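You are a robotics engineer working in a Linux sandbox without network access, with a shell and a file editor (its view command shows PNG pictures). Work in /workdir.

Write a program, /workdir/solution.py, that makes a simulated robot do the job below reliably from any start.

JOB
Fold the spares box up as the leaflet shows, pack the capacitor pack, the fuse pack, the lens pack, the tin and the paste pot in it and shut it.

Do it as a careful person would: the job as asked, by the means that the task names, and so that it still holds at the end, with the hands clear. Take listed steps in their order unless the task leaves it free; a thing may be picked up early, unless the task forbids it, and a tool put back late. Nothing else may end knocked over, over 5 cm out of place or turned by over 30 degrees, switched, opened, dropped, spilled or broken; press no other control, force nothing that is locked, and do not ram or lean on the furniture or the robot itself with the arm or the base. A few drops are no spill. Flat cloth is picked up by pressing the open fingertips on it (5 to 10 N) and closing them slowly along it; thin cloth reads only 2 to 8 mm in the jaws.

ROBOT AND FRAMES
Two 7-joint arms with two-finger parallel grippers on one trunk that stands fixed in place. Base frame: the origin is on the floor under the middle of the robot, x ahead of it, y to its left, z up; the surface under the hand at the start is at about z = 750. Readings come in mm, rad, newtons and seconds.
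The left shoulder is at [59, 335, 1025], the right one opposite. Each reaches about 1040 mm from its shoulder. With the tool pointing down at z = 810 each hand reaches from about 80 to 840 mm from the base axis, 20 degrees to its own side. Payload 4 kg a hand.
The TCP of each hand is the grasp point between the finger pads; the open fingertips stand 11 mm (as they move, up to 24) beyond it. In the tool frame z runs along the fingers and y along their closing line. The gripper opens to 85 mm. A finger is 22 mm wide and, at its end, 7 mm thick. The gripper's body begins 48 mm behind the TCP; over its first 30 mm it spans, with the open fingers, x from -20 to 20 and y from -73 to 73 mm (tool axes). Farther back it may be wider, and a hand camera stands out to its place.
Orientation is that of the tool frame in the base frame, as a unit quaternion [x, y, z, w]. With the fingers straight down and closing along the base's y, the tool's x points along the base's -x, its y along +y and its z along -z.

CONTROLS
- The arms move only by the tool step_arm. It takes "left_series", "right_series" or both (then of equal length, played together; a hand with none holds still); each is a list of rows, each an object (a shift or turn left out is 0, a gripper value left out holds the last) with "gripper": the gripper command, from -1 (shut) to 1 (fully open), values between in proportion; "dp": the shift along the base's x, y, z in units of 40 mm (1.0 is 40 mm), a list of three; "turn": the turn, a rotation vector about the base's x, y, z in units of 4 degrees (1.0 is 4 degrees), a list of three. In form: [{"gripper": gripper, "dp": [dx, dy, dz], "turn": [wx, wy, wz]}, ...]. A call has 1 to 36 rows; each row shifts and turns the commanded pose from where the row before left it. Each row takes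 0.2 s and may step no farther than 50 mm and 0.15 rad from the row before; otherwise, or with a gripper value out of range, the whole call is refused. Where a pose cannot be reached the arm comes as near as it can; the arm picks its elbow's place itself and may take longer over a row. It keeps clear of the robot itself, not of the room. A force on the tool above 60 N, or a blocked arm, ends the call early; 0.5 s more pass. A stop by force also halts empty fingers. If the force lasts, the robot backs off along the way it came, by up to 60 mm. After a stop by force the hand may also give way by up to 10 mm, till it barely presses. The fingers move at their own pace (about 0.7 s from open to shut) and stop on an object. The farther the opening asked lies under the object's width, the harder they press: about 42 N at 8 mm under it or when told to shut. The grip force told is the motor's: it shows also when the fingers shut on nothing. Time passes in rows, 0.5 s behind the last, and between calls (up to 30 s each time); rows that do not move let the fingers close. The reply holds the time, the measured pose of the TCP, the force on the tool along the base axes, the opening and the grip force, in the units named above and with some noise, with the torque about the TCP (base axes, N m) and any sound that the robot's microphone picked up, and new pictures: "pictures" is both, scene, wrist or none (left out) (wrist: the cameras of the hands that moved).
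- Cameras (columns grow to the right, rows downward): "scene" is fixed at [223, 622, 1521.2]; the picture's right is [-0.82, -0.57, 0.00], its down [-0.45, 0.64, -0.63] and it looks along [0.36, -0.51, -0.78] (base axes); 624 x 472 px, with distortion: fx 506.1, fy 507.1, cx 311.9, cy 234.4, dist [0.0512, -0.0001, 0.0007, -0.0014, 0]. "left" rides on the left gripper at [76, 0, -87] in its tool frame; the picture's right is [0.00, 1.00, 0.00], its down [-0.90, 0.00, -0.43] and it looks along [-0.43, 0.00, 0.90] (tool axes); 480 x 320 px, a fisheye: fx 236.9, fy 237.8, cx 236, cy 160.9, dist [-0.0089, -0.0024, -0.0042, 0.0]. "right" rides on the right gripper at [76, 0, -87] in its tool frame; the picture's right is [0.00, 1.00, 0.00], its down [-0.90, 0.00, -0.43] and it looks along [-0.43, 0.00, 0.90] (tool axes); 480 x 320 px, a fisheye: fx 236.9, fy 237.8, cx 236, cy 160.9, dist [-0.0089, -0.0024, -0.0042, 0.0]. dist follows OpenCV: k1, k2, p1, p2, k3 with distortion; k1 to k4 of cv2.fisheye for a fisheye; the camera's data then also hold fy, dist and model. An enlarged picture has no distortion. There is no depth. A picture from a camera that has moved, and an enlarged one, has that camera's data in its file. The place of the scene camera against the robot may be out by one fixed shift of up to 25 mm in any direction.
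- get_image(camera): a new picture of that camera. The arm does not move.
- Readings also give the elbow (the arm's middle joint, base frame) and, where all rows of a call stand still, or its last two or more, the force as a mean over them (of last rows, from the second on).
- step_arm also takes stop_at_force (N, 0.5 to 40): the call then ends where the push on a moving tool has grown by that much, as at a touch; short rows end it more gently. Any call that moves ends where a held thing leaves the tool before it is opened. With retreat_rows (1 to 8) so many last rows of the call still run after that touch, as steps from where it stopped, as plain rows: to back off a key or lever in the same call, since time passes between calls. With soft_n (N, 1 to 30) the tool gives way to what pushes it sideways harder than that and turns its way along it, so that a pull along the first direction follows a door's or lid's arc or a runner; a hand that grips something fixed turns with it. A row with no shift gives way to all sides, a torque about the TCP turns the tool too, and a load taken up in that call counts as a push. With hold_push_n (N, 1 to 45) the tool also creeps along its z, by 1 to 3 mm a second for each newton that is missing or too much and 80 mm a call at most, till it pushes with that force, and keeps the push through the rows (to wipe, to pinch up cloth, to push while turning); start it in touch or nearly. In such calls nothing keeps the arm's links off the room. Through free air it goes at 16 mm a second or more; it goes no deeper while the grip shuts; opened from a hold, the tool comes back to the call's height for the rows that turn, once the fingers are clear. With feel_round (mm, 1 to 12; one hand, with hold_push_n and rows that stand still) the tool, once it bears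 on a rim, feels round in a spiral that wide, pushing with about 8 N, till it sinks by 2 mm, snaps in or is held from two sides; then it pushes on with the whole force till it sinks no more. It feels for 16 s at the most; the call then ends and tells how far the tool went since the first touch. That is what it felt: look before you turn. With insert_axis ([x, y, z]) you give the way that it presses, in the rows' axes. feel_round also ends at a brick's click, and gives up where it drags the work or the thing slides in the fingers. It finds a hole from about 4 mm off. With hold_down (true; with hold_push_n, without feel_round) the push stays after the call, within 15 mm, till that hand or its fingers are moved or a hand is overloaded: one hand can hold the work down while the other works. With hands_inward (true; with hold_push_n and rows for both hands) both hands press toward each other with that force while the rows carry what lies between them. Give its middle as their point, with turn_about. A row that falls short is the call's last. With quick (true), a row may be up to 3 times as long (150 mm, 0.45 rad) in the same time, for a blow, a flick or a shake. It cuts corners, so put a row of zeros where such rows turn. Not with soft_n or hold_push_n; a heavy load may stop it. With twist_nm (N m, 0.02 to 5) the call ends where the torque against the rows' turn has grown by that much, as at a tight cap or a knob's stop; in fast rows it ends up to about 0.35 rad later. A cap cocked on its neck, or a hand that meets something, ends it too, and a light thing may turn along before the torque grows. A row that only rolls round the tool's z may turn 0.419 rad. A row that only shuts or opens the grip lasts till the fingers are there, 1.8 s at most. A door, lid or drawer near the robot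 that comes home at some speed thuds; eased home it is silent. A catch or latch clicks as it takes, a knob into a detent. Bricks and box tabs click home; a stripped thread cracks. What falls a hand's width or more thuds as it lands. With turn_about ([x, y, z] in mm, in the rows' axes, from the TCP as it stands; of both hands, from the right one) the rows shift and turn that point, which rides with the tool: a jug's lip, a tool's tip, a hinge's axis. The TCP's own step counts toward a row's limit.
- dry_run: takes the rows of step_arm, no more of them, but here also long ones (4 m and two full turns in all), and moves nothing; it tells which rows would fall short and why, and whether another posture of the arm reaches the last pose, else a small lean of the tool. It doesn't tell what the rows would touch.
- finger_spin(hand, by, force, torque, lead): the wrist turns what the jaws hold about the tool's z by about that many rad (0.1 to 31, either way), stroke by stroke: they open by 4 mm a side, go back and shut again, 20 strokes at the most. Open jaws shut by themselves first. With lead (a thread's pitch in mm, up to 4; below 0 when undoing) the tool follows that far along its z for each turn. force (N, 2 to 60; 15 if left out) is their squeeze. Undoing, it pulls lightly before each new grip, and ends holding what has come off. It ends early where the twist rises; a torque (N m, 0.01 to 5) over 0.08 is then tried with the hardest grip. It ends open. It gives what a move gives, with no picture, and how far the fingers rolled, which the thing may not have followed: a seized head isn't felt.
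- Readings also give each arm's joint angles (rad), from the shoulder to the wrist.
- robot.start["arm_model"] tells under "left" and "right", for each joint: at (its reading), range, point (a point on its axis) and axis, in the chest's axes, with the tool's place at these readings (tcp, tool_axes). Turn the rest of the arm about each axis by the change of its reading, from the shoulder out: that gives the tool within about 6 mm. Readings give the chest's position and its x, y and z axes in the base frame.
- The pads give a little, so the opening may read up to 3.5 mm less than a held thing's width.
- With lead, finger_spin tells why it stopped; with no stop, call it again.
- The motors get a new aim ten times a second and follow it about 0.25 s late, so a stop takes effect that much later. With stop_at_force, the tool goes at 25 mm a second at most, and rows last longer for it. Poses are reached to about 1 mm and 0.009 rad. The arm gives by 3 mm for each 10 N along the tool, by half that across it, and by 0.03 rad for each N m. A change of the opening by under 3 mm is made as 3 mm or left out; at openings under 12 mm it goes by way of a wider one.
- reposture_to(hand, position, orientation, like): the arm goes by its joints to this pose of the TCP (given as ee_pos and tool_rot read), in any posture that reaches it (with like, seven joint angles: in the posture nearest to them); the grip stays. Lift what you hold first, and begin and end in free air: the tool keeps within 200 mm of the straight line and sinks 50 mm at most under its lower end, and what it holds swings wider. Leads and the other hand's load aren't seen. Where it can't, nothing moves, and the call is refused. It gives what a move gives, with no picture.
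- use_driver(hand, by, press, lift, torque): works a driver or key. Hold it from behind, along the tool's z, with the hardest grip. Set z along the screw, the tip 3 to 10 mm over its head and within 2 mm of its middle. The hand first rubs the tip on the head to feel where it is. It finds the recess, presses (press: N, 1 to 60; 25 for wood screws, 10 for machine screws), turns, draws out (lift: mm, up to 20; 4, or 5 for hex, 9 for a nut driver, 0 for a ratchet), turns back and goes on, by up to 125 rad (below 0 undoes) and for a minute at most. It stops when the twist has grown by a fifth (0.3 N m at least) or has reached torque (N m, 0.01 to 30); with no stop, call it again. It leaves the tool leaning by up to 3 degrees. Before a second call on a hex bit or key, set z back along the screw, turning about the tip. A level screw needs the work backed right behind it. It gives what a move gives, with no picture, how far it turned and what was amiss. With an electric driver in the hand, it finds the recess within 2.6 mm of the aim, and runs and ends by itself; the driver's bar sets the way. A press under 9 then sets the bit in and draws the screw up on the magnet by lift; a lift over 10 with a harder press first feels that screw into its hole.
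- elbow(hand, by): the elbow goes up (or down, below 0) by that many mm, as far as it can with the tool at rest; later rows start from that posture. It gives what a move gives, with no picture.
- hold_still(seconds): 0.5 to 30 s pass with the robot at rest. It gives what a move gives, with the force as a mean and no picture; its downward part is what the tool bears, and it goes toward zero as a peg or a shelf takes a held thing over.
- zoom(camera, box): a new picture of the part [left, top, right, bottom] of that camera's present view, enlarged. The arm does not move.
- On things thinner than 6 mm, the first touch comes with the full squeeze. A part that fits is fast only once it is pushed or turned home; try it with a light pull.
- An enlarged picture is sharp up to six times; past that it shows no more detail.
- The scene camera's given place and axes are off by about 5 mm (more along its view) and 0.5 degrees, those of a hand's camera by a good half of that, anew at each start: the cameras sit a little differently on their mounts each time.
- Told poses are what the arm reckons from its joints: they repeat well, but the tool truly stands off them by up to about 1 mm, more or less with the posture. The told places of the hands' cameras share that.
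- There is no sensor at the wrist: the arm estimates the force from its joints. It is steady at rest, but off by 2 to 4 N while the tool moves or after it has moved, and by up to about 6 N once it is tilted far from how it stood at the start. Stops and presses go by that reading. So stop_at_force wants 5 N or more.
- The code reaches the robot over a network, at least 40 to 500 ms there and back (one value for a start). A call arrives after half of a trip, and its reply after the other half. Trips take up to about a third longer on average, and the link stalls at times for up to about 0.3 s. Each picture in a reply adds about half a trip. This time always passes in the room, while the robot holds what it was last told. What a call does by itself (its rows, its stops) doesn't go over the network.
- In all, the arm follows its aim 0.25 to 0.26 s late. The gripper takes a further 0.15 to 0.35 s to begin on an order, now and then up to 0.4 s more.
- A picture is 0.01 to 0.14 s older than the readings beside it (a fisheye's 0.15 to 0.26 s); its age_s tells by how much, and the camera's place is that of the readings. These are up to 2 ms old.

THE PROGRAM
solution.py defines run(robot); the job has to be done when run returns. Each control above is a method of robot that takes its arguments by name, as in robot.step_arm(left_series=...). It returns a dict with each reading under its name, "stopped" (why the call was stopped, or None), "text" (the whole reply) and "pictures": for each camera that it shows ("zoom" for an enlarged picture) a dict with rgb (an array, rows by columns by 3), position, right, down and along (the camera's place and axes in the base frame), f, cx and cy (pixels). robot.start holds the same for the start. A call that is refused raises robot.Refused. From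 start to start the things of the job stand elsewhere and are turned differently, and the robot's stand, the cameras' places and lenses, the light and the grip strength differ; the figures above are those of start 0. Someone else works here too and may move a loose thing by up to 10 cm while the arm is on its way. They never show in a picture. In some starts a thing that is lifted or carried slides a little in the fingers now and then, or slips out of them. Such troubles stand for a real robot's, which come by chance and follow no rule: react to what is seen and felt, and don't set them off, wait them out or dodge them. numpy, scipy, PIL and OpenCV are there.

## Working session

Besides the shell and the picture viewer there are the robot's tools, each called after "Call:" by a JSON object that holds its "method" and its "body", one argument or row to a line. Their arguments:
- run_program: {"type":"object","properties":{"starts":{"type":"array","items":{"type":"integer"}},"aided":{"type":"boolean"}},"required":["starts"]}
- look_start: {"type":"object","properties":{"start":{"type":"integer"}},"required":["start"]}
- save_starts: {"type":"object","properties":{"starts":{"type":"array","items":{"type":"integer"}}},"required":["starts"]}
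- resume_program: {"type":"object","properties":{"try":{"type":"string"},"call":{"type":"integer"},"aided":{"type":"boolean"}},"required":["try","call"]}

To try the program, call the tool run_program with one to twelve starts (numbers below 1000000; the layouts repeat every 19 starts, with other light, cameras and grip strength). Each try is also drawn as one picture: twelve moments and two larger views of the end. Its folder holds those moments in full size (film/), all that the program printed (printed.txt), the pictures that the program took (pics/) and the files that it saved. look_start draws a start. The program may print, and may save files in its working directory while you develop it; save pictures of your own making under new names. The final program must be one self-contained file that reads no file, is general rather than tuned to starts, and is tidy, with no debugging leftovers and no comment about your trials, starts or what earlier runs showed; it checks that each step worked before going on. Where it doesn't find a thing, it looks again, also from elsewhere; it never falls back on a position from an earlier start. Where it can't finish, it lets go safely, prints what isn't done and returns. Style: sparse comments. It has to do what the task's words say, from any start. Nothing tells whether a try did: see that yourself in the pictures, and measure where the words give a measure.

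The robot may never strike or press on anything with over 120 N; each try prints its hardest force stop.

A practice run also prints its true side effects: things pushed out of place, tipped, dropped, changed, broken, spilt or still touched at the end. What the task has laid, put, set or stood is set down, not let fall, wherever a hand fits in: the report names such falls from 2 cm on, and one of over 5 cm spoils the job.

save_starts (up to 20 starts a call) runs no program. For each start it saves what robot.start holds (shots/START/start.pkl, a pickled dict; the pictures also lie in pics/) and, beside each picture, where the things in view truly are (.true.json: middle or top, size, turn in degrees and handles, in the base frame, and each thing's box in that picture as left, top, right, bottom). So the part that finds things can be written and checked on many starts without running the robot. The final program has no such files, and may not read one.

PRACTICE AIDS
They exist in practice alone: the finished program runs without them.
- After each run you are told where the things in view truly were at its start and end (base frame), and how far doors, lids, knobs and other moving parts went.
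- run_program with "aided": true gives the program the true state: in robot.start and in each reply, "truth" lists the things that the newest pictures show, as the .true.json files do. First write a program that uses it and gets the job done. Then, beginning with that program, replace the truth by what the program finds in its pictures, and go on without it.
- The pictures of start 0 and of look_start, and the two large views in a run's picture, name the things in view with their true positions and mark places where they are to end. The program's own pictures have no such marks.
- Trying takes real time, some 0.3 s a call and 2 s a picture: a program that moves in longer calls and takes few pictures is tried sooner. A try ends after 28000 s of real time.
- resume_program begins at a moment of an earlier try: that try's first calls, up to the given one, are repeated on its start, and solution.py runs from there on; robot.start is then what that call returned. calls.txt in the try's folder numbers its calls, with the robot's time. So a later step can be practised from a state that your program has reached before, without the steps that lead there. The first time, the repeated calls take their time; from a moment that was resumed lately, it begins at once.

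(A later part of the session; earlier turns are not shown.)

```bash
cd /workdir; cat src/fold.py; cat src/plan.py; cat src/dev.py
```

```text
# ---------------------------------------------------------------- working on the box, with poses in its frame

SURVEY = {LEFT: pose((500, 260, TABLE + 280), -10), RIGHT: pose((500, -40, TABLE + 280), 34)}
HOVER = 75


class Bench:
    """The two hands, and what is known of the box and the table."""

    def __init__(self, robot):
        self.arms = Arms(robot)
        self.cameras = {h: Camera(h) for h in HANDS}
        self.frame, self.angles, self.doubts = WORLD, {}, []
        self.room = self.holder = self.held_at = None

    def go(self, hand, *way, **options):
        return self.arms.go(hand, *map(self.frame.place, way), **options)

    def travel(self, targets, height=HOVER):
        self.arms.travel({h: self.frame.place(s) for h, s in targets.items()}, height)

    def tip(self, hand):
        return self.frame.local(self.arms.measured(hand)[:3])

    def force(self, hand):
        return self.arms.force(hand) @ self.frame.axes

    def shift(self, hand, step, **options):
        return self.arms.go(hand, moved(self.arms.goal[hand], self.frame.axes @ step), **options)

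    def park(self, *hands):
        self.arms.travel({h: PARKED[h] for h in hands}, 150)

    def comfort(self, hand, s):
        """The margin, in mm, that a pose in the room has to the arm's limits and to the leaflet leaning behind the mat."""
        centres, radii = balls(hand, s)
        return min(ease(hand, s), np.min(self.room.far + 50 + 0.25 * (centres[:, 2] - TABLE) - centres[:, 0] - radii))

    def look(self, *hands):
        return [View(*self.arms.look(h), self.cameras[h]) for h in hands]

    def survey(self, ahead=0):
        """Pictures all round from high above the table."""
        self.arms.limber()
        turns = {h: 1 if self.arms.goal[h][3] > SURVEY[h][3] else -1 for h in HANDS}
        shots = {h: [] for h in HANDS}
        for camera in (120, 0, -120):
            self.arms.travel({h: SURVEY[h] + [ahead, 0, 0, turns[h] * camera, 0, 0, 0] for h in HANDS}, 150)
            for h in HANDS:
                shots[h].append(self.arms.look(h))
        for h, camera in self.cameras.items():
            if camera.gain is None:
                camera.balance([picture for picture, _ in shots[h]])
                camera.find_heel([picture for picture, _ in shots[h]])
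        return [View(*shot, self.cameras[h]) for h in HANDS for shot in shots[h]]

    def find_box(self):
        for ahead in (0, -90, 70):
            views = self.survey(ahead)
            yaws = self.frame.yaw + np.arange(-60, 61, 4) if self.room and not ahead else range(-180, 180, 4)
            cameras = [] if self.room else list(self.cameras.values())
            frame, angles, share = interpret(views, search(views, self.angles, yaws), self.angles, self.doubts, cameras=cameras)
            if share > 0.65:
                self.frame, self.angles, self.doubts = frame, angles, []
                self.room = self.room or Room(views, frame, angles)
                return
        raise Trouble('the box is not to be seen')

    def locate(self, *hands):
        """Looks at the box from where the hands are, and settles the doubts about its creases."""
        views = self.look(*hands)
        for hand in set(hands) - {self.holder}:
            self.arms.true_up(hand)
        best = interpret(views, self.frame, self.angles, self.doubts, drift=3 if self.holder else 8)
        if best[2] < 0.7:
            wide = interpret(views, self.frame, self.angles, self.doubts, reaches=(28, 18, 10, 6, 3), drift=15)
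            best = wide if wide[2] > best[2] + 0.15 else best
        if best[2] < 0.45:
            raise Trouble('the box is not where it was')
        self.frame, self.angles, self.doubts = *best[:2], []

    def approach(self, targets, height=HOVER):
        """Brings the hands over those poses and makes sure that the box is still under them."""
        before = self.frame
        self.travel({h: at_height(s, max(s[2], height)) for h, s in targets.items()}, height)
        self.locate(*targets)
        if distance_between(self.frame, before) > 30:
            raise Trouble('the box has been moved')

    def press(self, hand, target, newtons):
        """Presses straight down at the target and stays there."""
        self.go(hand, moved(target, 10 * UP))
        free = self.arms.force(hand)
        self.holder, self.held_at = hand, target
        self.go(hand, moved(target, 3 * UP), moved(target, -2 * UP), moved(target, -0.3 * newtons * UP), speed=6)
        for _ in range(3):
            excess = self.arms.force(hand) - free - newtons * UP
            if np.abs(excess).max() < 4:
                break
            self.arms.go(hand, moved(self.arms.goal[hand], excess * [0.5, 0.5, 0.42]), speed=5)

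    def hold(self, hand, target, work, newtons=35):
        """One hand holds the box down, with the other over its work."""
        if self.holder == hand and self.held_at is target:
            self.approach({OTHER[hand]: work})
        else:
            self.release()
            self.approach({hand: target, OTHER[hand]: work})
            self.press(hand, target, newtons)

    def release(self):
        if self.holder:
            self.shift(self.holder, 30 * UP, speed=15)
            self.holder = None

    def let_go(self):
        """Sets down what is carried, frees what is pinched and takes the hands away, the one that holds the box last."""
        self.arms.wait(0.5)
        for hand in sorted(HANDS, key=lambda h: h == self.holder):
            with suppress(Trouble):
                if self.arms.goal[hand][6] < 1.8 < self.arms.opening(hand):
                    if self.arms.opening(hand) > 22:
                        self.arms.go(hand, at_height(self.arms.goal[hand], TABLE + 6), speed=5, stop_at_force=8)
                    self.arms.grip(hand, min(self.arms.opening(hand) + 20, 85))
                self.arms.go(hand, at_height(self.arms.goal[hand], max(self.arms.goal[hand][2], TABLE + 130)), speed=20)
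        self.holder = None
        with suppress(Trouble):
            self.park(*HANDS)

    def lean_on_edge(self, hand, point, out, camera, newtons):
        """Sets the shut fingers on the table beside an edge of the flat card and leans them on it.

        Returns their pose at the edge, and how far beyond it they are sent to press with that force."""
        def beside(gap, z):
            return pose(np.array([*point, z]) + heading(out) * (FINGER + gap), camera)

        self.go(hand, beside(6, 12))
        free = self.force(hand)
        self.go(hand, beside(6, 4), beside(6, -2.5), speed=5)
        low = max(self.tip(hand)[2], -1.5) - 2.5
        if low > -0.8:
            raise Trouble('a finger came down on something')
        edge, depth = 0, 10
        self.go(hand, beside(4, low + 1))
        for _ in range(2):
            sent = edge - depth
            self.go(hand, beside(sent, low), speed=3.5)
            edge = (self.tip(hand)[:2] - point) @ heading(out)[:2] - FINGER
            depth = newtons * np.clip((edge - sent) / max(1, (self.force(hand) - free) @ heading(out)), 0.48, 0.95)
        return beside(edge, low), depth

    def break_crease(self, hand, flap):
        """Presses on a flat panel's edge and draws it up by friction, after which the edge stays a little raised."""
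        start, depth = self.lean_on_edge(hand, flap.at(flap.length - FINGER, 0)[:2], bearing(flap.out), flap.camera, 19)
        free = flap.finger(start)[0] - flap.length
        way = [flap.at(free + (flap.length - depth) * cos(a) - THICK * sin(a), start[2] + (flap.length - 3) * sin(a))
               for a in np.linspace(0, 38, 11)]
        self.go(hand, *way, speed=4)
        z = way[-1][2]
        self.go(hand, flap.at(flap.length + 4, z), flap.at(flap.length + 7, z - 6), flap.at(flap.length + 6, 2), speed=12)

    def ease_off(self, hand, flap, angle):
        back = [flap.pushing(a, 0) for a in np.linspace(angle, 0.47 * angle, 5)]
        self.go(hand, *back, moved(back[-1], 5 * flap.out + 25 * UP), moved(back[-1], 5 * flap.out + 65 * UP), speed=20)

    def pry(self, hand, point, top, newtons):
        """Presses on the side edge of a long flat panel and swings it up by friction; returns the fingers' pose at an angle."""
        start, depth = self.lean_on_edge(hand, point, 180, 0, newtons)
        end = np.sign(point[1])
        radius = abs(point[1]) - BASE_Y - THICK

        def swung(a):
            return moved(start, (depth, end * radius * (cos(a) - 1), radius * sin(a)))

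        self.go(hand, *map(swung, range(0, 31, 5)), speed=0.05 * radius)
        self.go(hand, *map(swung, np.linspace(38, top, 7)), speed=0.12 * radius)
        return swung


class Flap:
    """A flat panel, worked with the narrow side of the shut fingers; u runs outward from its crease."""

    def __init__(self, crease, out, length, camera):
        self.crease, self.out, self.length, self.camera = np.array([*crease, 0.0]), heading(out), length, camera

    def at(self, u, z):
        return pose(self.crease + self.out * (u + FINGER) + z * UP, self.camera)

    def finger(self, tip):
        return (tip[:3] - self.crease) @ self.out - FINGER, tip[2]

    def pushing(self, angle, newtons):
        """Where the fingers are sent to hold the panel at that angle."""
        radius = self.length if angle <= 90 else self.length - 12
        u = radius * cos(angle) + THICK / 2 * sin(angle)
        z = THICK / 2 * (1 - cos(angle)) + radius * sin(angle)
        if angle <= 90:
            z = np.clip(z - 9, 0.5, self.length - 12)
        return self.at(u - GIVE * newtons * (1 if angle < 90 else sin(angle)), z + 0.3 * newtons * min(0, cos(angle)))


def ear_pose(side, end, angle, z=9, gap=0.0):
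    """The shut fingers against the outer face of an ear; side is its sign in x, end its sign in y."""
    along = np.array([-side * sin(angle), end * cos(angle), 0])
    normal = np.array([side * cos(angle), end * sin(angle), 0])
    return pose(np.array([side * 105, end * 68, z]) + 36 * along + (THICK / 2 + np.abs(normal) @ [FINGER, 7, 0] + gap) * normal)


def across(y, z, opening=0.0):
    return pose((0, y, z), opening=opening)


def jaws(front, back, askew):
    """The open hand with its fingertips at these places (y, z), rolled about its closing line so that it leans askew of the front."""
    gap = np.subtract(back, front)
    lean = bearing(gap)
    roll = np.clip(0.8 * sin(lean) * askew, -22, 22)
    middle = front + gap / 2 + FINGER * abs(sin(roll)) * heading(lean + 90)[:2]
    return pose_of((0, *middle), Rotation.from_euler('yx', [roll, lean], degrees=True) * DOWN, np.linalg.norm(gap))


def under_lid(angle):
    """The left hand behind the end of the lid, which stands at that angle together with the back wall."""
    radius, slant = LID_END - BASE_Y - 1, min(22, 90 - angle)
    y = BASE_Y + radius * cos(angle) + THICK / 2 * sin(angle) - 18 * sin(slant)
    z = radius * sin(angle) + THICK / 2 * (1 - cos(angle)) - 18 * cos(slant)
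    return on_edge((0, y, z), 90, 90, 22, upper=True)


def on_lid(slope, along, gap=0.0):
    """The left hand on the lid, which stands at that slope over the box."""
    out = THICK / 2 + gap
    point = (0, BASE_Y - along * cos(slope) + out * sin(slope), WALL + THICK / 2 + along * sin(slope) + out * cos(slope))
    return on_edge(point, 90, 90, 28, upper=True)


def from_front(y, z, lean=8):
    return on_edge((0, y, z), 90, -90, lean, upper=True)


def on_flap(slope, angle, push=0.0):
    """The right hand on the flap, folded by that angle from the lid; it pushes toward the lid's hinge."""
    droop = angle - slope
    y = 1 - 133 * cos(slope) - 19 * cos(droop) - THICK / 2 * sin(droop)
    z = 133 * sin(slope) - 19 * sin(droop) + THICK / 2 * cos(droop)
    scale = 1 - push / np.hypot(y, z)
    return from_front(BASE_Y + scale * y, WALL + THICK / 2 + scale * z)


# ---------------------------------------------------------------- where to work

RIM = np.vstack([points[::2] for name, (points, _) in OUTLINES.items() if name != 'base']) * [1, 1, 0]
MIDDLE = np.array([0.0, 60.0, 0.0])
FINGER_SPOTS = np.array([(-172, 0, 0), (172, 0, 0), (-160, 214, 0), (160, 214, 0), (0, 315, 0), (0, -180, 0), (-125, -154, 0)], float)
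WRIST_SPOTS = {LEFT: [(-150, 214), (150, 214), (0, 370), (-140, 100), (140, 100), (-165, 0)],
               RIGHT: [(-140, -100), (140, -100), (0, -190), (60, 30), (-60, 30)]}


def distance_between(a, b):
    return np.abs(a.world(RIM) - b.world(RIM)).max()


def site_merit(room, origins, yaw):
    """The margin, in mm, of reach and of free table that the folding has at each origin.

    The front wall should about face the right shoulder, or that elbow swings out when its hand leans."""
    def place(spots):
        return origins[..., None, :2] + np.asarray(spots)[:, :2] @ turn_z(yaw).as_matrix()[:2, :2].T

    free = np.minimum(2 * room.free[cells_of(place(FINGER_SPOTS))].min(axis=-1) + 15, 1.5 * room.gap[cells_of(place(RIM))].min(axis=-1))
    reach = np.inf
    for hand in HANDS:
        spots = place(WRIST_SPOTS[hand])
        span = np.linalg.norm(spots - SHOULDER[hand][:2], axis=-1)
        reach = np.minimum(reach, np.min([680 - span, span - 255, np.linalg.norm(spots, axis=-1) - 280], axis=(0, -1)))
    far_side = np.max([680 - np.linalg.norm(place([(165, 0)])[..., 0, :] - SHOULDER[h][:2], axis=-1) for h in HANDS], axis=0)
    askew = wrap(bearing((SHOULDER[RIGHT][:2] - place([(0, -BASE_Y)])[:, 0]).T) + 90 - yaw)
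    return np.min([reach, far_side, free], axis=0) - 2 * np.maximum(0, np.abs(askew) - 33)


def best_site(room):
    origins = np.stack(np.meshgrid(np.arange(380, 640, 5.0), np.arange(-40, 340, 5.0)), axis=-1).reshape(-1, 2)
    merits = {yaw: site_merit(room, origins, yaw) for yaw in range(-40, 1, 5)}
    yaw = max(merits, key=lambda yaw: merits[yaw].max())
    return Frame(*origins[merits[yaw].argmax()], yaw)


def slide_way(room, start, end):
    """Frames that take the blank from start to end, turning it where it has most room."""
    def about(middle, yaw):
        return Frame(*(middle - turn_z(yaw).apply(MIDDLE))[:2], yaw)

    a, b, turn = start.world(MIDDLE), end.world(MIDDLE), wrap(end.yaw - start.yaw)
    best = (np.inf, None)
    for dx, dy, (early, late) in itertools.product(range(-90, 91, 15), range(-90, 121, 15), ((0, 0), (0.2, 0), (0, 0.2), (0.2, 0.2))):
        via = (a + b) / 2 + [dx, dy, 0]
        stations = [(a, 0), (via, early * turn), (via, (1 - late) * turn), (b, turn)]
        way = [about(p + t * (q - p), start.yaw + u + t * (v - u))
               for (p, u), (q, v), count in zip(stations, stations[1:], (4, 12, 4)) for t in np.arange(1, count + 1) / count]
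        squeeze = sum(np.sum(np.maximum(0, 18 - room.gap[cells_of(f.world(RIM))]) ** 2) for f in way) / 30
        cost = squeeze + 0.2 * (np.linalg.norm(via - a) + np.linalg.norm(b - via))
        if cost < best[0]:
            best = (cost, way)
    return best[1]


# ======== DEV ========
import pickle, time as _time, traceback
np.set_printoptions(precision=1,suppress=True,linewidth=250)
TRUTH={}; FRESH=set(); DUMP=[]; STATE={}
LOG=open('log.txt','w'); OUT=open('out.txt','w')
def say(*a):
    t=' '.join(str(x) for x in a); OUT.write(t+'\n'); OUT.flush(); LOG.write('## '+t+'\n'); LOG.flush()
def _name(n):
    n=n.replace('spares box ','').replace('lid wing','wing').replace('lid flap','flap'); w=n.split(' ',1)
    return (w[1],-1 if w[0]=='left' else 1) if w[0] in('left','right') else n
def _sh(n): return ''.join(x[0] for x in n.split()) if isinstance(n,str) else ''.join(x[0] for x in n[0].split())+'-+'[n[1]>0]
def _note(r):
    if r.get('pictures'):
        for t in r.get('truth') or []: TRUTH[_name(t['name'])]=t; FRESH.add(_name(t['name']))
_take=Arms.take
def _take2(self,r):
    _take(self,r); _note(r); STATE['calls']=STATE.get('calls',0)+1
    extra=[l for l in r['text'].split('\n') if not re.match(r'(time|left_|right_|chest|stops so|(left|right) joints allow)',l) and 'changed by as much' not in l and 'picture' not in l.lower() and l not in('taken','') and not l.endswith('can: row 1')]
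    if extra: say('  note c%d t%.0f:'%(STATE['calls'],self.reading['time']),extra)
    J=STATE.get('job'); F=J.frame if J else WORLD
    LOG.write('c%d t%.1f '%(STATE['calls'],self.reading['time'])+' | '.join('%s w%.1f F%s j%s'%(F.local(self.measured(h)[:3]),self.opening(h),self.force(h)@F.axes,np.round(np.degrees(self.reading[h+'_joint angles'])).astype(int)) for h in HANDS)+'\n'); LOG.flush()
    return r
Arms.take=_take2
def true_frame():
    a,b=[],[]
    for n in FRESH:
        if n=='spares box': a.append((0,0)); b.append(TRUTH[n]['centre'][:2])
        elif n in PANELS and PANELS[n][0]=='base': a.append(PANELS[n][1]); b.append(TRUTH[n]['pivot'][:2])
    if 'spares box' not in FRESH: return None
    t=TRUTH['spares box']; a,b=np.array(a,float),np.array(b,float); A,B=a-a.mean(0),b-b.mean(0); yaw=t['yaw']
    if t['tilt']>3:
        c=np.array(t['centre'][:2])-turn_z(yaw).apply([0,71.5*(1-cos(t['tilt']))+0,0])[:2]
        return Frame(*c,yaw)
    if len(a)>2: yaw+=np.clip(wrap(np.degrees(np.arctan2((A[:,0]*B[:,1]-A[:,1]*B[:,0]).sum(),(A*B).sum()))-yaw),-.5,.5)
    return Frame(*(b.mean(0)-turn_z(yaw).apply([*a.mean(0),0])[:2]),yaw)
def true_angles():
    d={n:TRUTH[n]['now'] for n in TRUTH if 'now' in TRUTH[n]}
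    if 'spares box' in TRUTH and TRUTH['spares box']['tilt']>3: d['base']=TRUTH['spares box']['tilt']
    return d
_fit=fit
def fit(*a,**k):
    r=_fit(*a,**k); STATE.setdefault('shares',[]).append(r[2]); return r
_alook=Arms.look
def _alook2(self,hand):
    p,poses=_alook(self,hand)
    STATE.setdefault('shots',[]).append((hand,STATE['calls'],{k:v for k,v in p.items() if k!='rgb'},poses)); return p,poses
Arms.look=_alook2
def _wrap_look(name):
    old=getattr(Bench,name)
    def new(self,*a,**k):
        FRESH.clear(); STATE['shares']=[]; STATE['shots']=[]; prior=(self.frame,dict(self.angles)); t0=_time.process_time(); doubts=list(self.doubts)
        try: return old(self,*a,**k)
        finally:
            T=true_frame(); ta=true_angles()
            err='err %s %.1f'%(T.local(self.frame.origin)[:2],wrap(self.frame.yaw-T.yaw)) if T else ''
            mv='mv %s %.1f'%(prior[0].local(self.frame.origin)[:2],wrap(self.frame.yaw-prior[0].yaw))
            an=' '.join('%s %.0f%s'%(_sh(n),self.angles.get(n,0),'/%.0f'%ta[n] if n in ta and (n in FRESH or n=='base') else '') for n in PANELS if abs(self.angles.get(n,0)-STATE.get('shown',{}).get(n,0))>4 or (n in FRESH and n in ta and abs(ta[n]-self.angles.get(n,0))>5))
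            STATE['shown']=dict(self.angles)
            say('   #%d c%d %s q%s %s %s %s (%.1fs)'%(len(DUMP),STATE.get('calls',0),''.join(s[0][0] for s in STATE['shots'])[:3],','.join('%.2f'%q for q in STATE['shares']),mv,err,an,_time.process_time()-t0))
            fr=lambda F:F and (*F.origin[:2],F.yaw)
            DUMP.append(dict(step=STATE.get('step'),shots=STATE['shots'],prior=(fr(prior[0]),prior[1]),post=(fr(self.frame),dict(self.angles)),true=(fr(T),ta),holder=self.holder,doubts=doubts,
                truth={n:TRUTH[n] for n in FRESH},cams={h:dict(vars(c)) for h,c in self.cameras.items()}))
            pickle.dump(DUMP,open('looks.pkl','wb'))
            if self.room and not STATE.get('room'): STATE['room']=1; pickle.dump(vars(self.room),open('room.pkl','wb'))
    setattr(Bench,name,new)
for _n in ('locate','find_box'): _wrap_look(_n)
_move=Arms.move
def _move2(self,ways,*a,**k):
    n=max(len(w) for w in ways.values()); prev=dict(self.goal); worst=(1e9,); reach=(1e9,)
    for i in range(n):
        nxt={h:(unwind(h,ways[h][min(i,len(ways[h])-1)]) if h in ways else prev[h]) for h in HANDS}
        far=max(np.abs(nxt[h]-prev[h])[:6].max() for h in HANDS)
        for t in np.linspace(0,1,int(far/25)+2)[1:] if far>8 or i==n-1 else ():
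            ps={h:prev[h]+t*(nxt[h]-prev[h]) for h in HANDS}
            worst=min(worst,(clearance(ps),i)); reach=min(reach,*[(ease(h,ps[h]),h,i) for h in ways])
        if far>8: prev=nxt
    if worst[0]<STATE.get('cl',3): say('  CLEAR %.0f at %d of %d'%(*worst,n),traceback.extract_stack()[-4].name,traceback.extract_stack()[-4].lineno)
    if reach[0]<STATE.get('cl',3): say('  EASE %.0f %s at %d of %d'%(*reach,n),traceback.extract_stack()[-4].name,traceback.extract_stack()[-4].lineno)
    return _move(self,ways,*a,**k)
Arms.move=_move2
_notice=Job.notice; ITEMS=[]
def _notice2(self,views):
    before=dict(self.places); res={n:max((spot(v,n) for v in views),key=lambda f:f[0]) for n in THINGS}; _notice(self,views); out=[]
    for n,(q,f) in res.items():
        t=TRUTH.get(n) if n in FRESH else None
        if q>0.3 or t: out.append('%s %.2f %s'%(n[:3],q,('%.0f,%.0f'%tuple(f.origin[:2]-t['centre'][:2]) if t else 'at%.0f,%.0f'%tuple(self.frame.local(f.origin)[:2])) if q>0.3 else ''))
    say('   i%d c%d'%(len(ITEMS),STATE.get('calls',0)),' | '.join(out))
    ITEMS.append(dict(shots=STATE['shots'][-len(views):],truth={n:TRUTH[n] for n in FRESH},cams={h:dict(vars(c)) for h,c in self.cameras.items()})); pickle.dump(ITEMS,open('items.pkl','wb')); FRESH.clear()
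Job.notice=_notice2
_elbow=Arms.raise_elbow
def _elbow2(self,hand):
    d=lambda:np.linalg.norm(posture(hand,self.goal[hand])[1]-self.reading[hand+'_elbow']); a=d(); _elbow(self,hand)
    if a>55: LOG.write('## elbow %s %.0f->%.0f off %.1f\n'%(hand,a,d(),np.linalg.norm(tcp_of(self.goal[hand])-self.reading[hand+'_ee_pos'])))
    if a>55 and d()>45: say('  ELBOW c%d %s %.0f->%.0f'%(STATE.get('calls',0),hand,a,d()))
Arms.raise_elbow=_elbow2
_persist=Job.persist; SAVED={}
def _persist2(self,step):
    STATE['job']=self; index=STATE['index']=STATE.get('index',-1)+1
    if index<STATE.get('from',0): return
    if 'restore' in STATE:
        d=STATE.pop('restore'); self.arms.goal=d.pop('goal'); self.frame=Frame(*d.pop('frame')); self.places={n:Frame(*f) for n,f in d.pop('places').items()}
        for h,c in d.pop('cams').items(): vars(self.cameras[h]).update(c)
        self.room=Room.__new__(Room); vars(self.room).update(d.pop('room')); STATE['calls']=d.pop('calls'); vars(self).update(d)
        for H in (HOLD_FROM_BACK,HOLD_IN_MIDDLE,HOLD_FROM_FRONT,HOLD_WALL_TOP):
            if self.held_at is not None and np.allclose(H,self.held_at): self.held_at=H
    fr=lambda F:(*F.origin[:2],F.yaw)
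    SAVED[index]=dict(goal=dict(self.arms.goal),frame=fr(self.frame),places={n:fr(f) for n,f in self.places.items()},cams={h:dict(vars(c)) for h,c in self.cameras.items()},calls=STATE.get('calls',0),angles=dict(self.angles),holder=self.holder,held_at=self.held_at,set_in=set(self.set_in))
    pickle.dump(SAVED,open('saved.pkl','wb'))
    nm=step.func.__name__+str(list(step.args)) if isinstance(step,partial) else step.__name__; STATE['step']=nm
    def logged():
        say('%s s%d c%d t%.0f at %s %.0f'%(nm,index,STATE.get('calls',0),self.arms.reading['time'],self.frame.origin[:2].round(),self.frame.yaw))
        try: step()
        except Trouble as e:
            say('  TROUBLE c%d:'%STATE.get('calls',0),str(e)[:100]); raise
    return _persist(self,logged)
Job.persist=_persist2
_recover=Job.recover
def _recover2(self):
    try: _recover(self)
    except Trouble as e:
        say('  TROUBLE in recover c%d:'%STATE.get('calls',0),str(e)[:100]); raise
Job.recover=_recover2
```

```bash
cd /workdir; cat src/see.py; ls runs/056_start501 runs/056_start501/film; ls runs/056_start501/pics | tail -6; cat tmp/ps.py
```

```text
# ---------------------------------------------------------------- the blank, in its own frame: x along the front, y toward the lid

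BASE_X, BASE_Y, WALL, THICK = 101.5, 71.5, 45.0, 3.0
LID_END, TUCK = 249.5, 37.0


def strip(y0, y1, half0, half1):
    return [(-half0, y0), (half0, y0), (half1, y1), (-half1, y1)]


INNER_EDGE = [(96, -165), (74, -165), (73, -168), (40, -168), (39, -165)]
# name: parent, a point of the crease, the bearing from the crease into the panel, outline
PANELS = {
    'base': ('table', (0, 71.5), -90, strip(-BASE_Y, BASE_Y, BASE_X, BASE_X)),
    'front wall': ('base', (0, -71.5), -90, strip(-71.5, -116.5, 102.5, 102.5)),
    'wall top': ('front wall', (0, -116.5), -90, strip(-116.5, -123.3, 98, 98)),
    'inner wall': ('wall top', (0, -123.3), -90, [(98.5, -123.3), *INNER_EDGE, *[(-x, y) for x, y in INNER_EDGE[::-1]], (-98.5, -123.3)]),
    'back wall': ('base', (0, 71.5), 90, strip(71.5, 116.5, 101.5, 101.5)),
    'lid': ('back wall', (0, 116.5), 90, strip(116.5, LID_END, 97, 97)),
    'flap': ('lid', (0, LID_END), 90, strip(LID_END, LID_END + TUCK, 92, 80.5)),
}
for _side in (-1, 1):
    for _name, _parent, _crease, _out, _outline in (
            ('side', 'base', (101.5, 0), 90 - 90 * _side, [(101.5, -68.5), (146.5, -68.5), (146.5, 68.5), (101.5, 68.5)]),
            ('front ear', ('side', _side), (124, -68), -90, [(104.5, -68), (144.5, -68), (144.5, -106), (135, -126), (104.5, -126)]),
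            ('back ear', ('side', _side), (124, 68), 90, [(104.5, 68), (144.5, 68), (144.5, 102), (135, 121.5), (104.5, 121.5)]),
            ('wing', 'lid', (97, 214), 90 - 90 * _side,
             [(97, 123), (105, 124), (115, 133), (125, 148), (133.5, 163), (133.5, 229), (97, 245)])):
        PANELS[_name, _side] = (_parent, (_side * _crease[0], _crease[1]), _out, [(_side * x, y) for x, y in _outline])


def along_outline(outline, step=9):
    """Points along an outline, and the direction of the outline at each."""
    corners = np.array([(*p, THICK / 2) for p in outline])
    points, directions = [], []
    for a, b in zip(corners, np.roll(corners, -1, axis=0)):
        length = np.linalg.norm(b - a)
        count = int(np.ceil(length / step))
        points += [a + (b - a) * (i + 0.5) / count for i in range(count)]
        directions += [(b - a) / length] * count
    return np.array(points), np.array(directions)


OUTLINES = {name: along_outline(panel[3]) for name, panel in PANELS.items()}


def placements(frame, angles):
    """For each panel, the matrix and offset that take its flat points into the room."""
    placed = {'table': (frame.axes, frame.origin)}
    for name, (parent, crease, out, _) in PANELS.items():
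        axes, origin = placed[parent]
        hinge = np.array([*crease, THICK / 2])
        fold = cv2.Rodrigues(heading(out - 90) * np.radians(angles.get(name, 0)))[0]
        placed[name] = (axes @ fold, origin + axes @ (hinge - fold @ hinge))
    return placed


def carry(placement, points):
    return points @ placement[0].T + placement[1]


# ---------------------------------------------------------------- pictures

MOUNT = np.array([76.3, 0, -86])
PAD_HEEL = np.array([11, 0, -36.6])
MAT, CELL = 410.0, 5.0
MAP_X, MAP_Y = np.arange(60, 1000, CELL), np.arange(-560, 720, CELL)


def sample(image, pixels):
    flat = pixels.reshape(-1, 2).astype(np.float32)
    padded = np.resize(flat, (len(flat) // 256 + 1, 256, 2))
    values = cv2.remap(image, padded, None, cv2.INTER_LINEAR)
    return values.reshape(-1, *image.shape[2:])[:len(flat)].reshape(*pixels.shape[:-1], *image.shape[2:])


def ramp(value, zero, one):
    return np.clip((value - zero) / (one - zero), 0, 1)


def tints(rgb, blur):
    """How much redder than green, how much greener than blue, and how bright each pixel is."""
    level = np.log(cv2.GaussianBlur(rgb, (0, 0), blur) + 3)
    return level[..., 0] - level[..., 1], level[..., 1] - level[..., 2], np.exp(level[..., 1])


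class Camera:
    """What has been learnt of a hand camera: its error of place and its colour cast."""

    def __init__(self, hand):
        self.hand = hand
        self.error = np.zeros(6)
        self.gain = self.heel = None

    def balance(self, pictures):
        rgb = np.vstack([p['rgb'] for p in pictures]).astype(np.float32)
        red, yellow, light = tints(rgb, 1.5)
        lit = (light > 0.5 * np.percentile(light, 95)) & (rgb.max(axis=2) < 250)
        pale = lit & (np.abs(red - 0.08) < 0.2) & (np.abs(yellow - 0.06) < 0.17)
        white = np.median(rgb[pale], axis=0) if pale.sum() > 2000 else np.ones(3, np.float32)
        self.gain = white[1] / white

    def find_heel(self, pictures):
        """The pixel where the gap between the shut pads ends: a mark whose place on the tool is known."""
        light = np.log(np.mean([p['rgb'] for p in pictures], axis=(0, 3)) + 10).astype(np.float32)
        pads = np.zeros((21, 33), np.float32)
        pads[:14, 3:30], pads[:14, 15:18] = 1, [0.6, 0, 0.6]
        left, top = int(pictures[0]['cx']) - 50, int(pictures[0]['cy']) + 25
        match = cv2.matchTemplate(light[top:top + 80, left:left + 100], cv2.GaussianBlur(pads, (0, 0), 0.8), cv2.TM_CCOEFF_NORMED)
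        _, score, _, corner = cv2.minMaxLoc(cv2.resize(match, None, fx=8, fy=8, interpolation=cv2.INTER_CUBIC))
        self.heel = (np.array(corner) - 3.5) / 8 + [left + 16, top + 13.5] if score > 0.6 else None


class View:
    def __init__(self, picture, poses, camera):
        self.camera = camera
        hand = poses[camera.hand]
        self.position = tcp_of(hand) + rotation_of(hand).apply(MOUNT)
        self.axes = np.array([picture[key] for key in ('right', 'down', 'along')], float)
        self.focus = np.array([picture['f'], picture['fy']])
        self.centre = np.array([picture['cx'], picture['cy']])
        self.lens = [*picture['dist'][3::-1], 1]
        self.rgb = picture['rgb'].astype(np.float32) * camera.gain
        self.red, self.yellow, self.light = tints(self.rgb, 1.0)
        self.card = (ramp(self.yellow - 0.7 * self.red, 0.04, 0.11) * ramp(self.red, 0.03, 0.08) * ramp(self.red, 0.45, 0.35)
                     * ramp(self.yellow, 0.95, 0.75) * ramp(self.light, 20, 35))
        self.clear = self.unhidden(poses)
        lit = self.light[(self.card > 0.5) & (self.clear > 0)]
        self.trust = self.clear * ramp(self.light / (np.percentile(lit, 70) if len(lit) else 1), 0.3, 0.45)
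        self.heel = hand[:3] + rotation_of(hand).apply(PAD_HEEL)

    def project(self, points, error=None):
        error = self.camera.error if error is None else error
        d = ((points - self.position) @ self.axes.T - error[:3]) @ cv2.Rodrigues(np.radians(error[3:]))[0]
        off = np.hypot(d[..., 0], d[..., 1]) + 1e-9
        angle = np.arctan2(off, d[..., 2])
        angle = np.where(angle < 1.3, angle * np.polyval(self.lens, angle ** 2), angle)
        return self.centre + self.focus * d[..., :2] * (angle / off)[..., None]

    def unhidden(self, poses):
        mask = np.zeros(self.light.shape, np.uint8)
        cv2.circle(mask, tuple(int(c) for c in self.centre), int(0.97 * self.focus[0]), 1, -1)
        mask[:2], mask[-2:], mask[:, :2], mask[:, -2:] = 0, 0, 0, 0
        for hand in HANDS:
            centres, radii = balls(hand, poses[hand])
            for pixel, distance, radius in zip(self.project(centres), np.linalg.norm(centres - self.position, axis=1), radii):
                if distance > 1.8 * radius:
                    cv2.circle(mask, (int(pixel[0]), int(pixel[1])), int(1.1 * self.focus[0] * np.arcsin(radius / distance)), 0, -1)
        return mask.astype(np.float32)

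    def shadow(self, placed):
        """The pixels that the card covers when its panels lie as placed."""
        mask = np.zeros(self.light.shape, np.uint8)
        for name, (points, _) in OUTLINES.items():
            for face in (-THICK / 2, THICK / 2):
                cv2.fillPoly(mask, [(self.project(carry(placed[name], points + face * UP)) * 16).astype(np.int32)], 1, shift=4)
        return mask.astype(np.float32)

    def edges(self, placed, reach):
        """Points of the card's silhouette, each with its normal and the pixel where that edge is seen."""
        shadow, found, expected = self.shadow(placed), {}, 0
        steps = np.arange(-reach - 3, reach + 3.1, 0.5)
        for name, (points, directions) in OUTLINES.items():
            at = self.project(carry(placed[name], points))
            normal = (self.project(carry(placed[name], points + directions)) - at) @ [[0, 1], [-1, 0]]
            normal /= np.linalg.norm(normal, axis=1, keepdims=True) + 1e-9
            normal *= np.sign(np.sum(normal * (at - at.mean(axis=0)), axis=1, keepdims=True))
            top = np.sum((self.project(carry(placed[name], points + THICK / 2 * UP)) - at) * normal, axis=1)
            points = points + np.where(top > 0, 0.5, -0.2)[:, None] * THICK * UP
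            at = self.project(carry(placed[name], points))
            line = at[:, None] + steps[:, None] * normal[:, None]
            covered = sample(shadow, line)
            keep = ((covered[:, steps >= 3].max(axis=1) < 0.5) & (covered[:, np.abs(steps + 2.5) < 1].min(axis=1) > 0.5)
                    & (sample(self.clear, line).min(axis=1) > 0.99))
            if not keep.any():
                continue
            expected += keep.sum()
            card, colour = sample(self.card, line[keep]), sample(self.rgb, line[keep])
            drop = card[:, :-12] - card[:, 12:]
            slope = np.linalg.norm(colour[:, 7:-5] - colour[:, 5:-7], axis=2)
            peak = np.argmax(slope * (drop > 0.5), axis=1)
            near = np.abs(np.arange(slope.shape[1]) - peak[:, None]) <= 3
            weight = near * slope ** 2 + 1e-9
            offset = weight @ steps[6:-6] / weight.sum(axis=1)
            seen = drop[np.arange(len(peak)), peak] > 0.5
            if seen.any():
                found[name] = (points[keep][seen], normal[keep][seen], (at[keep] + offset[:, None] * normal[keep])[seen])
        return found, expected


def mosaic(views, image_of, height, unseen):
    """A map of the table's plane at that height, as the mean over the views."""
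    grid = np.stack([*np.meshgrid(MAP_X, MAP_Y, indexing='ij'), np.full((len(MAP_X), len(MAP_Y)), TABLE + height)], axis=-1)
    total, weight = 1e-3 * unseen, 1e-3
    for view in views:
        pixels = view.project(grid)
        steep = ((view.position[2] - TABLE) / np.linalg.norm(grid - view.position, axis=2)) ** 4 * sample(view.clear, pixels)
        total, weight = total + steep * sample(image_of(view).astype(np.float32), pixels), weight + steep
    return total / weight


def search(views, angles, yaws):
    """Of the poses at which the card's panels lie on card-coloured pixels, the one whose silhouette fits best."""
    placed = placements(WORLD, angles)
    points = np.vstack([carry(placed[name], p[::3] + 0.08 * (p.mean(axis=0) - p[::3])) for name, (p, _) in OUTLINES.items()])
    heights = np.round((points[:, 2] - TABLE) / 14) * 14
    layers = {h: np.pad(cv2.blur(mosaic(views, lambda v: v.card, h, 0.6), (2, 2)), 70).astype(np.float32) for h in set(heights)}
    found = []
    for yaw in yaws:
        cells = np.round(turn_z(yaw).apply(points)[:, :2] / CELL).astype(int) + 70
        score = sum(layers[h][i:i + len(MAP_X), j:j + len(MAP_Y)] for h, (i, j) in zip(heights, cells)) / len(points)
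        i, j = np.unravel_index(score.argmax(), score.shape)
        found.append((score[i, j], MAP_X[i], MAP_Y[j], yaw))
    likely = [Frame(*max(found[first:first + 16])[1:]) for first in range(0, len(found), 16)]
    return max(likely, key=lambda frame: fit(views, frame, angles)[2])


def fit(views, frame, angles, cameras=(), reaches=(12, 6, 3), drift=8):
    """Fits the pose, the folded creases and the cameras' errors to the silhouettes.

    Returns the pose, the angles and the share of the silhouette that was found where it then belongs."""
    start = np.concatenate([frame.origin[:2], [frame.yaw], list(angles.values()), *[c.error for c in cameras]])
    doubt = np.concatenate([[drift, drift, drift / 3], [4] * len(angles), [3, 3, 6, 0.3, 0.3, 0.3] * len(cameras)])

    def unpack(x):
        errors = dict(zip(cameras, x[3 + len(angles):].reshape(-1, 6)))
        return Frame(*x[:3]), dict(zip(angles, x[3:])), errors

    def misses(x):
        frame, angles, errors = unpack(x)
        placed, parts = placements(frame, angles), [np.zeros(0)]
        for view, (found, _) in zip(views, edges):
            if found:
                points = np.vstack([carry(placed[name], edge[0]) for name, edge in found.items()])
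                normals, pixels = (np.vstack([edge[k] for edge in found.values()]) for k in (1, 2))
                parts.append(np.sum((view.project(points, errors.get(view.camera)) - pixels) * normals, axis=1))
        return np.concatenate(parts)

    def strains(x):
        errors = unpack(x)[2]
        heels = [(np.mean([v.project(v.heel, errors[c]) for v in views if v.camera is c], axis=0) - c.heel) / 0.2
                 for c in cameras if c.heel is not None]
        return np.concatenate([(x - start) / doubt, *heels])

    def linearised(function, x):
        value = function(x)
        return value, np.array([(function(x + step) - value) / 0.05 for step in 0.05 * np.eye(len(x))])

    x = start.copy()
    for reach in reaches:
        edges = [view.edges(placements(*unpack(x)[:2]), reach) for view in views]
        for _ in range(3):
            (miss, slopes), (strain, springs) = linearised(misses, x), linearised(strains, x)
            weighted = slopes / (1 + (miss / (0.3 * reach)) ** 2)
            x = x - np.linalg.solve(weighted @ slopes.T + springs @ springs.T, weighted @ miss + springs @ strain)
        for camera, error in unpack(x)[2].items():
            camera.error = error
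    return *unpack(x)[:2], np.sum(np.abs(misses(x)) < 2) / max(40, sum(count for _, count in edges))


def likeliest(views, frame, angles, choices):
    """The angles, as expected or changed by one of the choices, at which the card best covers what is card-coloured."""
    def cover(choice):
        placed = placements(frame, {**angles, **choice})
        surprise = sum(abs(angle - angles.get(name, 0)) for name, angle in choice.items())
        return sum(np.sum((v.card - 0.5) * v.trust * v.shadow(placed)) for v in views) - 2 * surprise

    return {**angles, **max([{}, *choices], key=cover)}


def interpret(views, frame, angles, doubts, **options):
    """As fit; each doubt is a list of ways that some of the creases may stand, and only these get new angles."""
    if doubts:
        frame = fit(views, frame, angles, **options)[0]
    for choices in doubts:
        angles = likeliest(views, frame, angles, choices)
    frame, fitted, share = fit(views, frame, angles, **options)
    return frame, {**angles, **{name: fitted.get(name, 0) for choices in doubts for name in choices[0]}}, share


def sweep(name, low, high):
    return [{name: angle} for angle in range(low, high + 1, 7)]


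def on_table(view):
    pale = (np.abs(view.red) < 0.12) & (np.abs(view.yellow) < 0.16) & (view.clear > 0)
    return pale & (view.light / np.percentile(view.light[pale], 80) + view.yellow > 0.6) if pale.any() else pale


def on_mat(view):
    return (np.abs(view.red - 0.22) < 0.11) & (np.abs(view.yellow - 0.14) < 0.13) & (view.card < 0.3) & (view.light > 25)


def cells_of(points):
    return (np.clip(np.round((points[..., 0] - MAP_X[0]) / CELL), 0, len(MAP_X) - 1).astype(int),
            np.clip(np.round((points[..., 1] - MAP_Y[0]) / CELL), 0, len(MAP_Y) - 1).astype(int))


class Room:
    """Maps of the distance to the nearest thing on the table (gap), and to that or to the table's near edge (free).

    The leaflet stands behind the mat and is as pale as the table, so nothing beyond the mat's far edge counts as free."""

    def __init__(self, views, frame, angles):
        def distance(blocked):
            return CELL * (cv2.distanceTransform(1 - blocked, cv2.DIST_L2, 5) - cv2.distanceTransform(blocked, cv2.DIST_L2, 5))

        mat = mosaic(views, on_mat, 0, 0)
        blank = mosaic(views, lambda v: cv2.dilate(v.shadow(placements(frame, angles)), np.ones((9, 9))), 0, 0)
        blocked = cv2.medianBlur(np.uint8((mat + mosaic(views, on_table, 0, 0) < 0.5) & (blank < 0.5)), 3)
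        blocked = cv2.morphologyEx(blocked, cv2.MORPH_OPEN, np.ones((3, 3)))
        blocked = cv2.morphologyEx(blocked, cv2.MORPH_CLOSE, cv2.getStructuringElement(cv2.MORPH_ELLIPSE, (15, 15)))  # labels are pale too
        rows = np.flatnonzero(cv2.morphologyEx(np.uint8(mat > 0.7), cv2.MORPH_OPEN, np.ones((4, 4))).sum(axis=1) > 5)
        self.far = MAP_X[rows[-1]] if len(rows) else MAP_X[-1]
        blocked[MAP_X > self.far + 30] = 1
        self.free = distance(blocked)
        blocked[MAP_X < self.far - MAT] = 0
        self.gap = distance(blocked)
runs/056_start501:
calls.txt
film
film.png
pics
printed.txt
solution.py

runs/056_start501/film:
00_0s.png
01_33s.png
02_67s.png
03_99s.png
04_127s.png
05_169s.png
06_239s.png
07_300s.png
08_374s.png
09_469s.png
10_648s.png
11_718s.png
419_left.json
419_left.png
437_left.json
437_left.png
438_right.json
438_right.png
import sys,cv2,numpy as np
ims=[]
for a in sys.argv[2:]:
    run,s,n=a.split(':'); im=cv2.imread('/workdir/runs/%03d_start%s/pics/%03d_%s.png'%(int(run),s,int(n[:-1]),'left' if n[-1]=='l' else 'right'))
    cv2.putText(im,a,(4,14),0,0.5,(0,255,255),1); ims.append(im)
c=int(sys.argv[1])
while len(ims)%c: ims.append(ims[0]*0)
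cv2.imwrite('/workdir/tmp/a.png',np.vstack([np.hstack(ims[i:i+c]) for i in range(0,len(ims),c)]))
```

```bash
cd /workdir; a=""; for s in 500 501 502 503 504 505 506 507 508 509 510; do f=$(ls runs/056_start$s/pics/*_right.png | tail -1); n=$(basename $f | cut -c1-3); a="$a 56:$s:${n}r"; done; echo $a; python3 tmp/ps.py 4 $a; ls runs/056_start511/pics | grep png | tail -30 | tr '\n' ' '
```

```text
56:500:434r 56:501:438r 56:502:436r 56:503:439r 56:504:440r 56:505:436r 56:506:433r 56:507:435r 56:508:438r 56:509:471r 56:510:468r
434_right.png 437_right.png 441_right.png 445_right.png 448_right.png 451_right.png 459_left.png 460_right.png 464_left.png 465_right.png 469_left.png 470_right.png 474_right.png 477_right.png 480_right.png 485_right.png 488_right.png 492_right.png 500_left.png 501_right.png 504_left.png 505_right.png 510_left.png 511_right.png 516_right.png 519_right.png 522_right.png 526_right.png 529_right.png 532_right.png 
```

View /workdir/tmp/a.png

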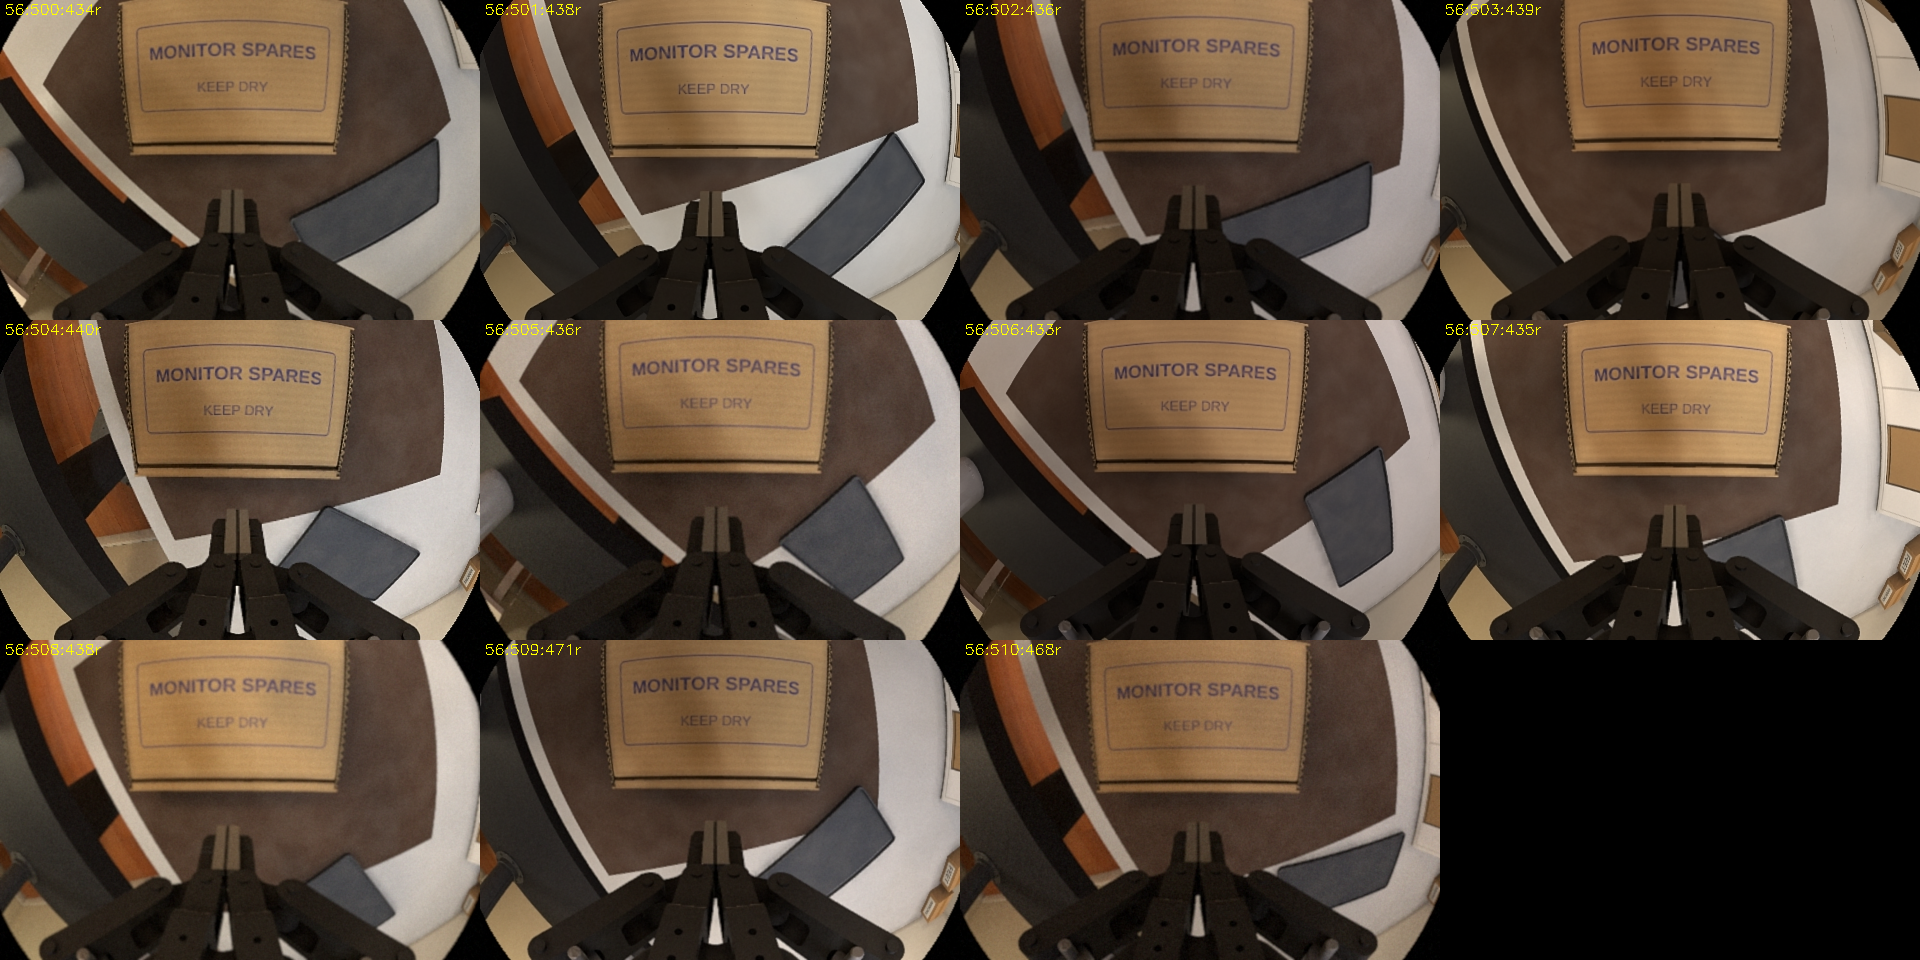

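```bash
cd /workdir; ls runs/056_start511/pics | grep png | tr '\n' ' ' | tail -c 900; echo; sed -n 385,440p runs/056_start511/calls.txt | cut -c1-200
```

```text
 257_left.png 260_left.png 273_left.png 282_left.png 283_right.png 286_left.png 287_right.png 291_left.png 292_right.png 296_right.png 297_left.png 306_left.png 309_left.png 322_left.png 325_left.png 338_left.png 341_left.png 356_left.png 357_right.png 362_right.png 365_right.png 368_right.png 374_left.png 375_right.png 383_right.png 387_right.png 393_left.png 394_right.png 402_right.png 406_right.png 419_left.png 420_right.png 423_left.png 424_right.png 429_left.png 430_right.png 434_right.png 437_right.png 441_right.png 445_right.png 448_right.png 451_right.png 459_left.png 460_right.png 464_left.png 465_right.png 469_left.png 470_right.png 474_right.png 477_right.png 480_right.png 485_right.png 488_right.png 492_right.png 500_left.png 501_right.png 504_left.png 505_right.png 510_left.png 511_right.png 516_right.png 519_right.png 522_right.png 526_right.png 529_right.png 532_right.png 
385 650.2 s step_arm
386 651.3 s hold_still
387 651.4 s get_image
388 653.9 s step_arm
389 655.0 s hold_still
390 655.1 s get_image
391 659.2 s step_arm
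392 660.3 s hold_still
393 660.4 s get_image
394 666.0 s step_arm
395 667.8 s elbow
396 668.9 s hold_still
397 668.9 s get_image
398 673.0 s step_arm
399 674.0 s hold_still
400 674.1 s get_image
401 676.4 s step_arm
402 677.5 s hold_still
403 677.6 s get_image
404 680.9 s hold_still
405 681.6 s step_arm
406 682.4 s step_arm
407 686.3 s step_arm
408 687.0 s step_arm
409 691.5 s step_arm
410 692.6 s hold_still
411 692.7 s get_image
412 692.8 s get_image
413 697.6 s step_arm
414 698.6 s hold_still
415 698.7 s get_image
416 698.8 s get_image
417 703.5 s step_arm
418 705.0 s elbow
419 706.3 s hold_still
420 706.4 s get_image
421 706.5 s get_image
422 713.1 s step_arm
423 716.4 s step_arm
424 717.4 s hold_still
425 717.6 s get_image
426 720.1 s step_arm
427 721.1 s hold_still
428 721.2 s get_image
429 725.7 s step_arm
430 726.8 s hold_still
431 726.9 s get_image
432 732.4 s step_arm
433 733.7 s elbow
434 734.8 s hold_still
435 734.8 s get_image
436 738.7 s step_arm
437 739.8 s hold_still
438 739.9 s get_image
439 742.2 s step_arm
440 743.1 s elbow
```

```bash
cd /workdir; python3 tmp/ps.py 3 56:511:402r 56:511:406r 56:511:420r 56:511:434r 56:511:437r 56:511:441r; sed -n 360,386p runs/056_start511/calls.txt; head -3 runs/056_start511/calls.txt
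```

```text
360 604.6 s get_image
361 607.1 s step_arm
362 608.9 s step_arm
363 610.7 s step_arm
364 611.8 s hold_still
365 612.5 s step_arm
366 614.3 s step_arm
367 618.2 s step_arm
368 619.0 s step_arm
369 623.5 s step_arm
370 624.7 s elbow
371 625.8 s hold_still
372 625.9 s get_image
373 626.0 s get_image
374 630.7 s step_arm
375 631.8 s hold_still
376 631.9 s get_image
377 632.0 s get_image
378 636.8 s step_arm
379 638.1 s elbow
380 639.4 s elbow
381 640.5 s hold_still
382 640.5 s get_image
383 640.6 s get_image
384 647.0 s step_arm
385 650.2 s step_arm
386 651.3 s hold_still
1 2.2 s step_arm
2 5.3 s step_arm
3 7.6 s elbow
```

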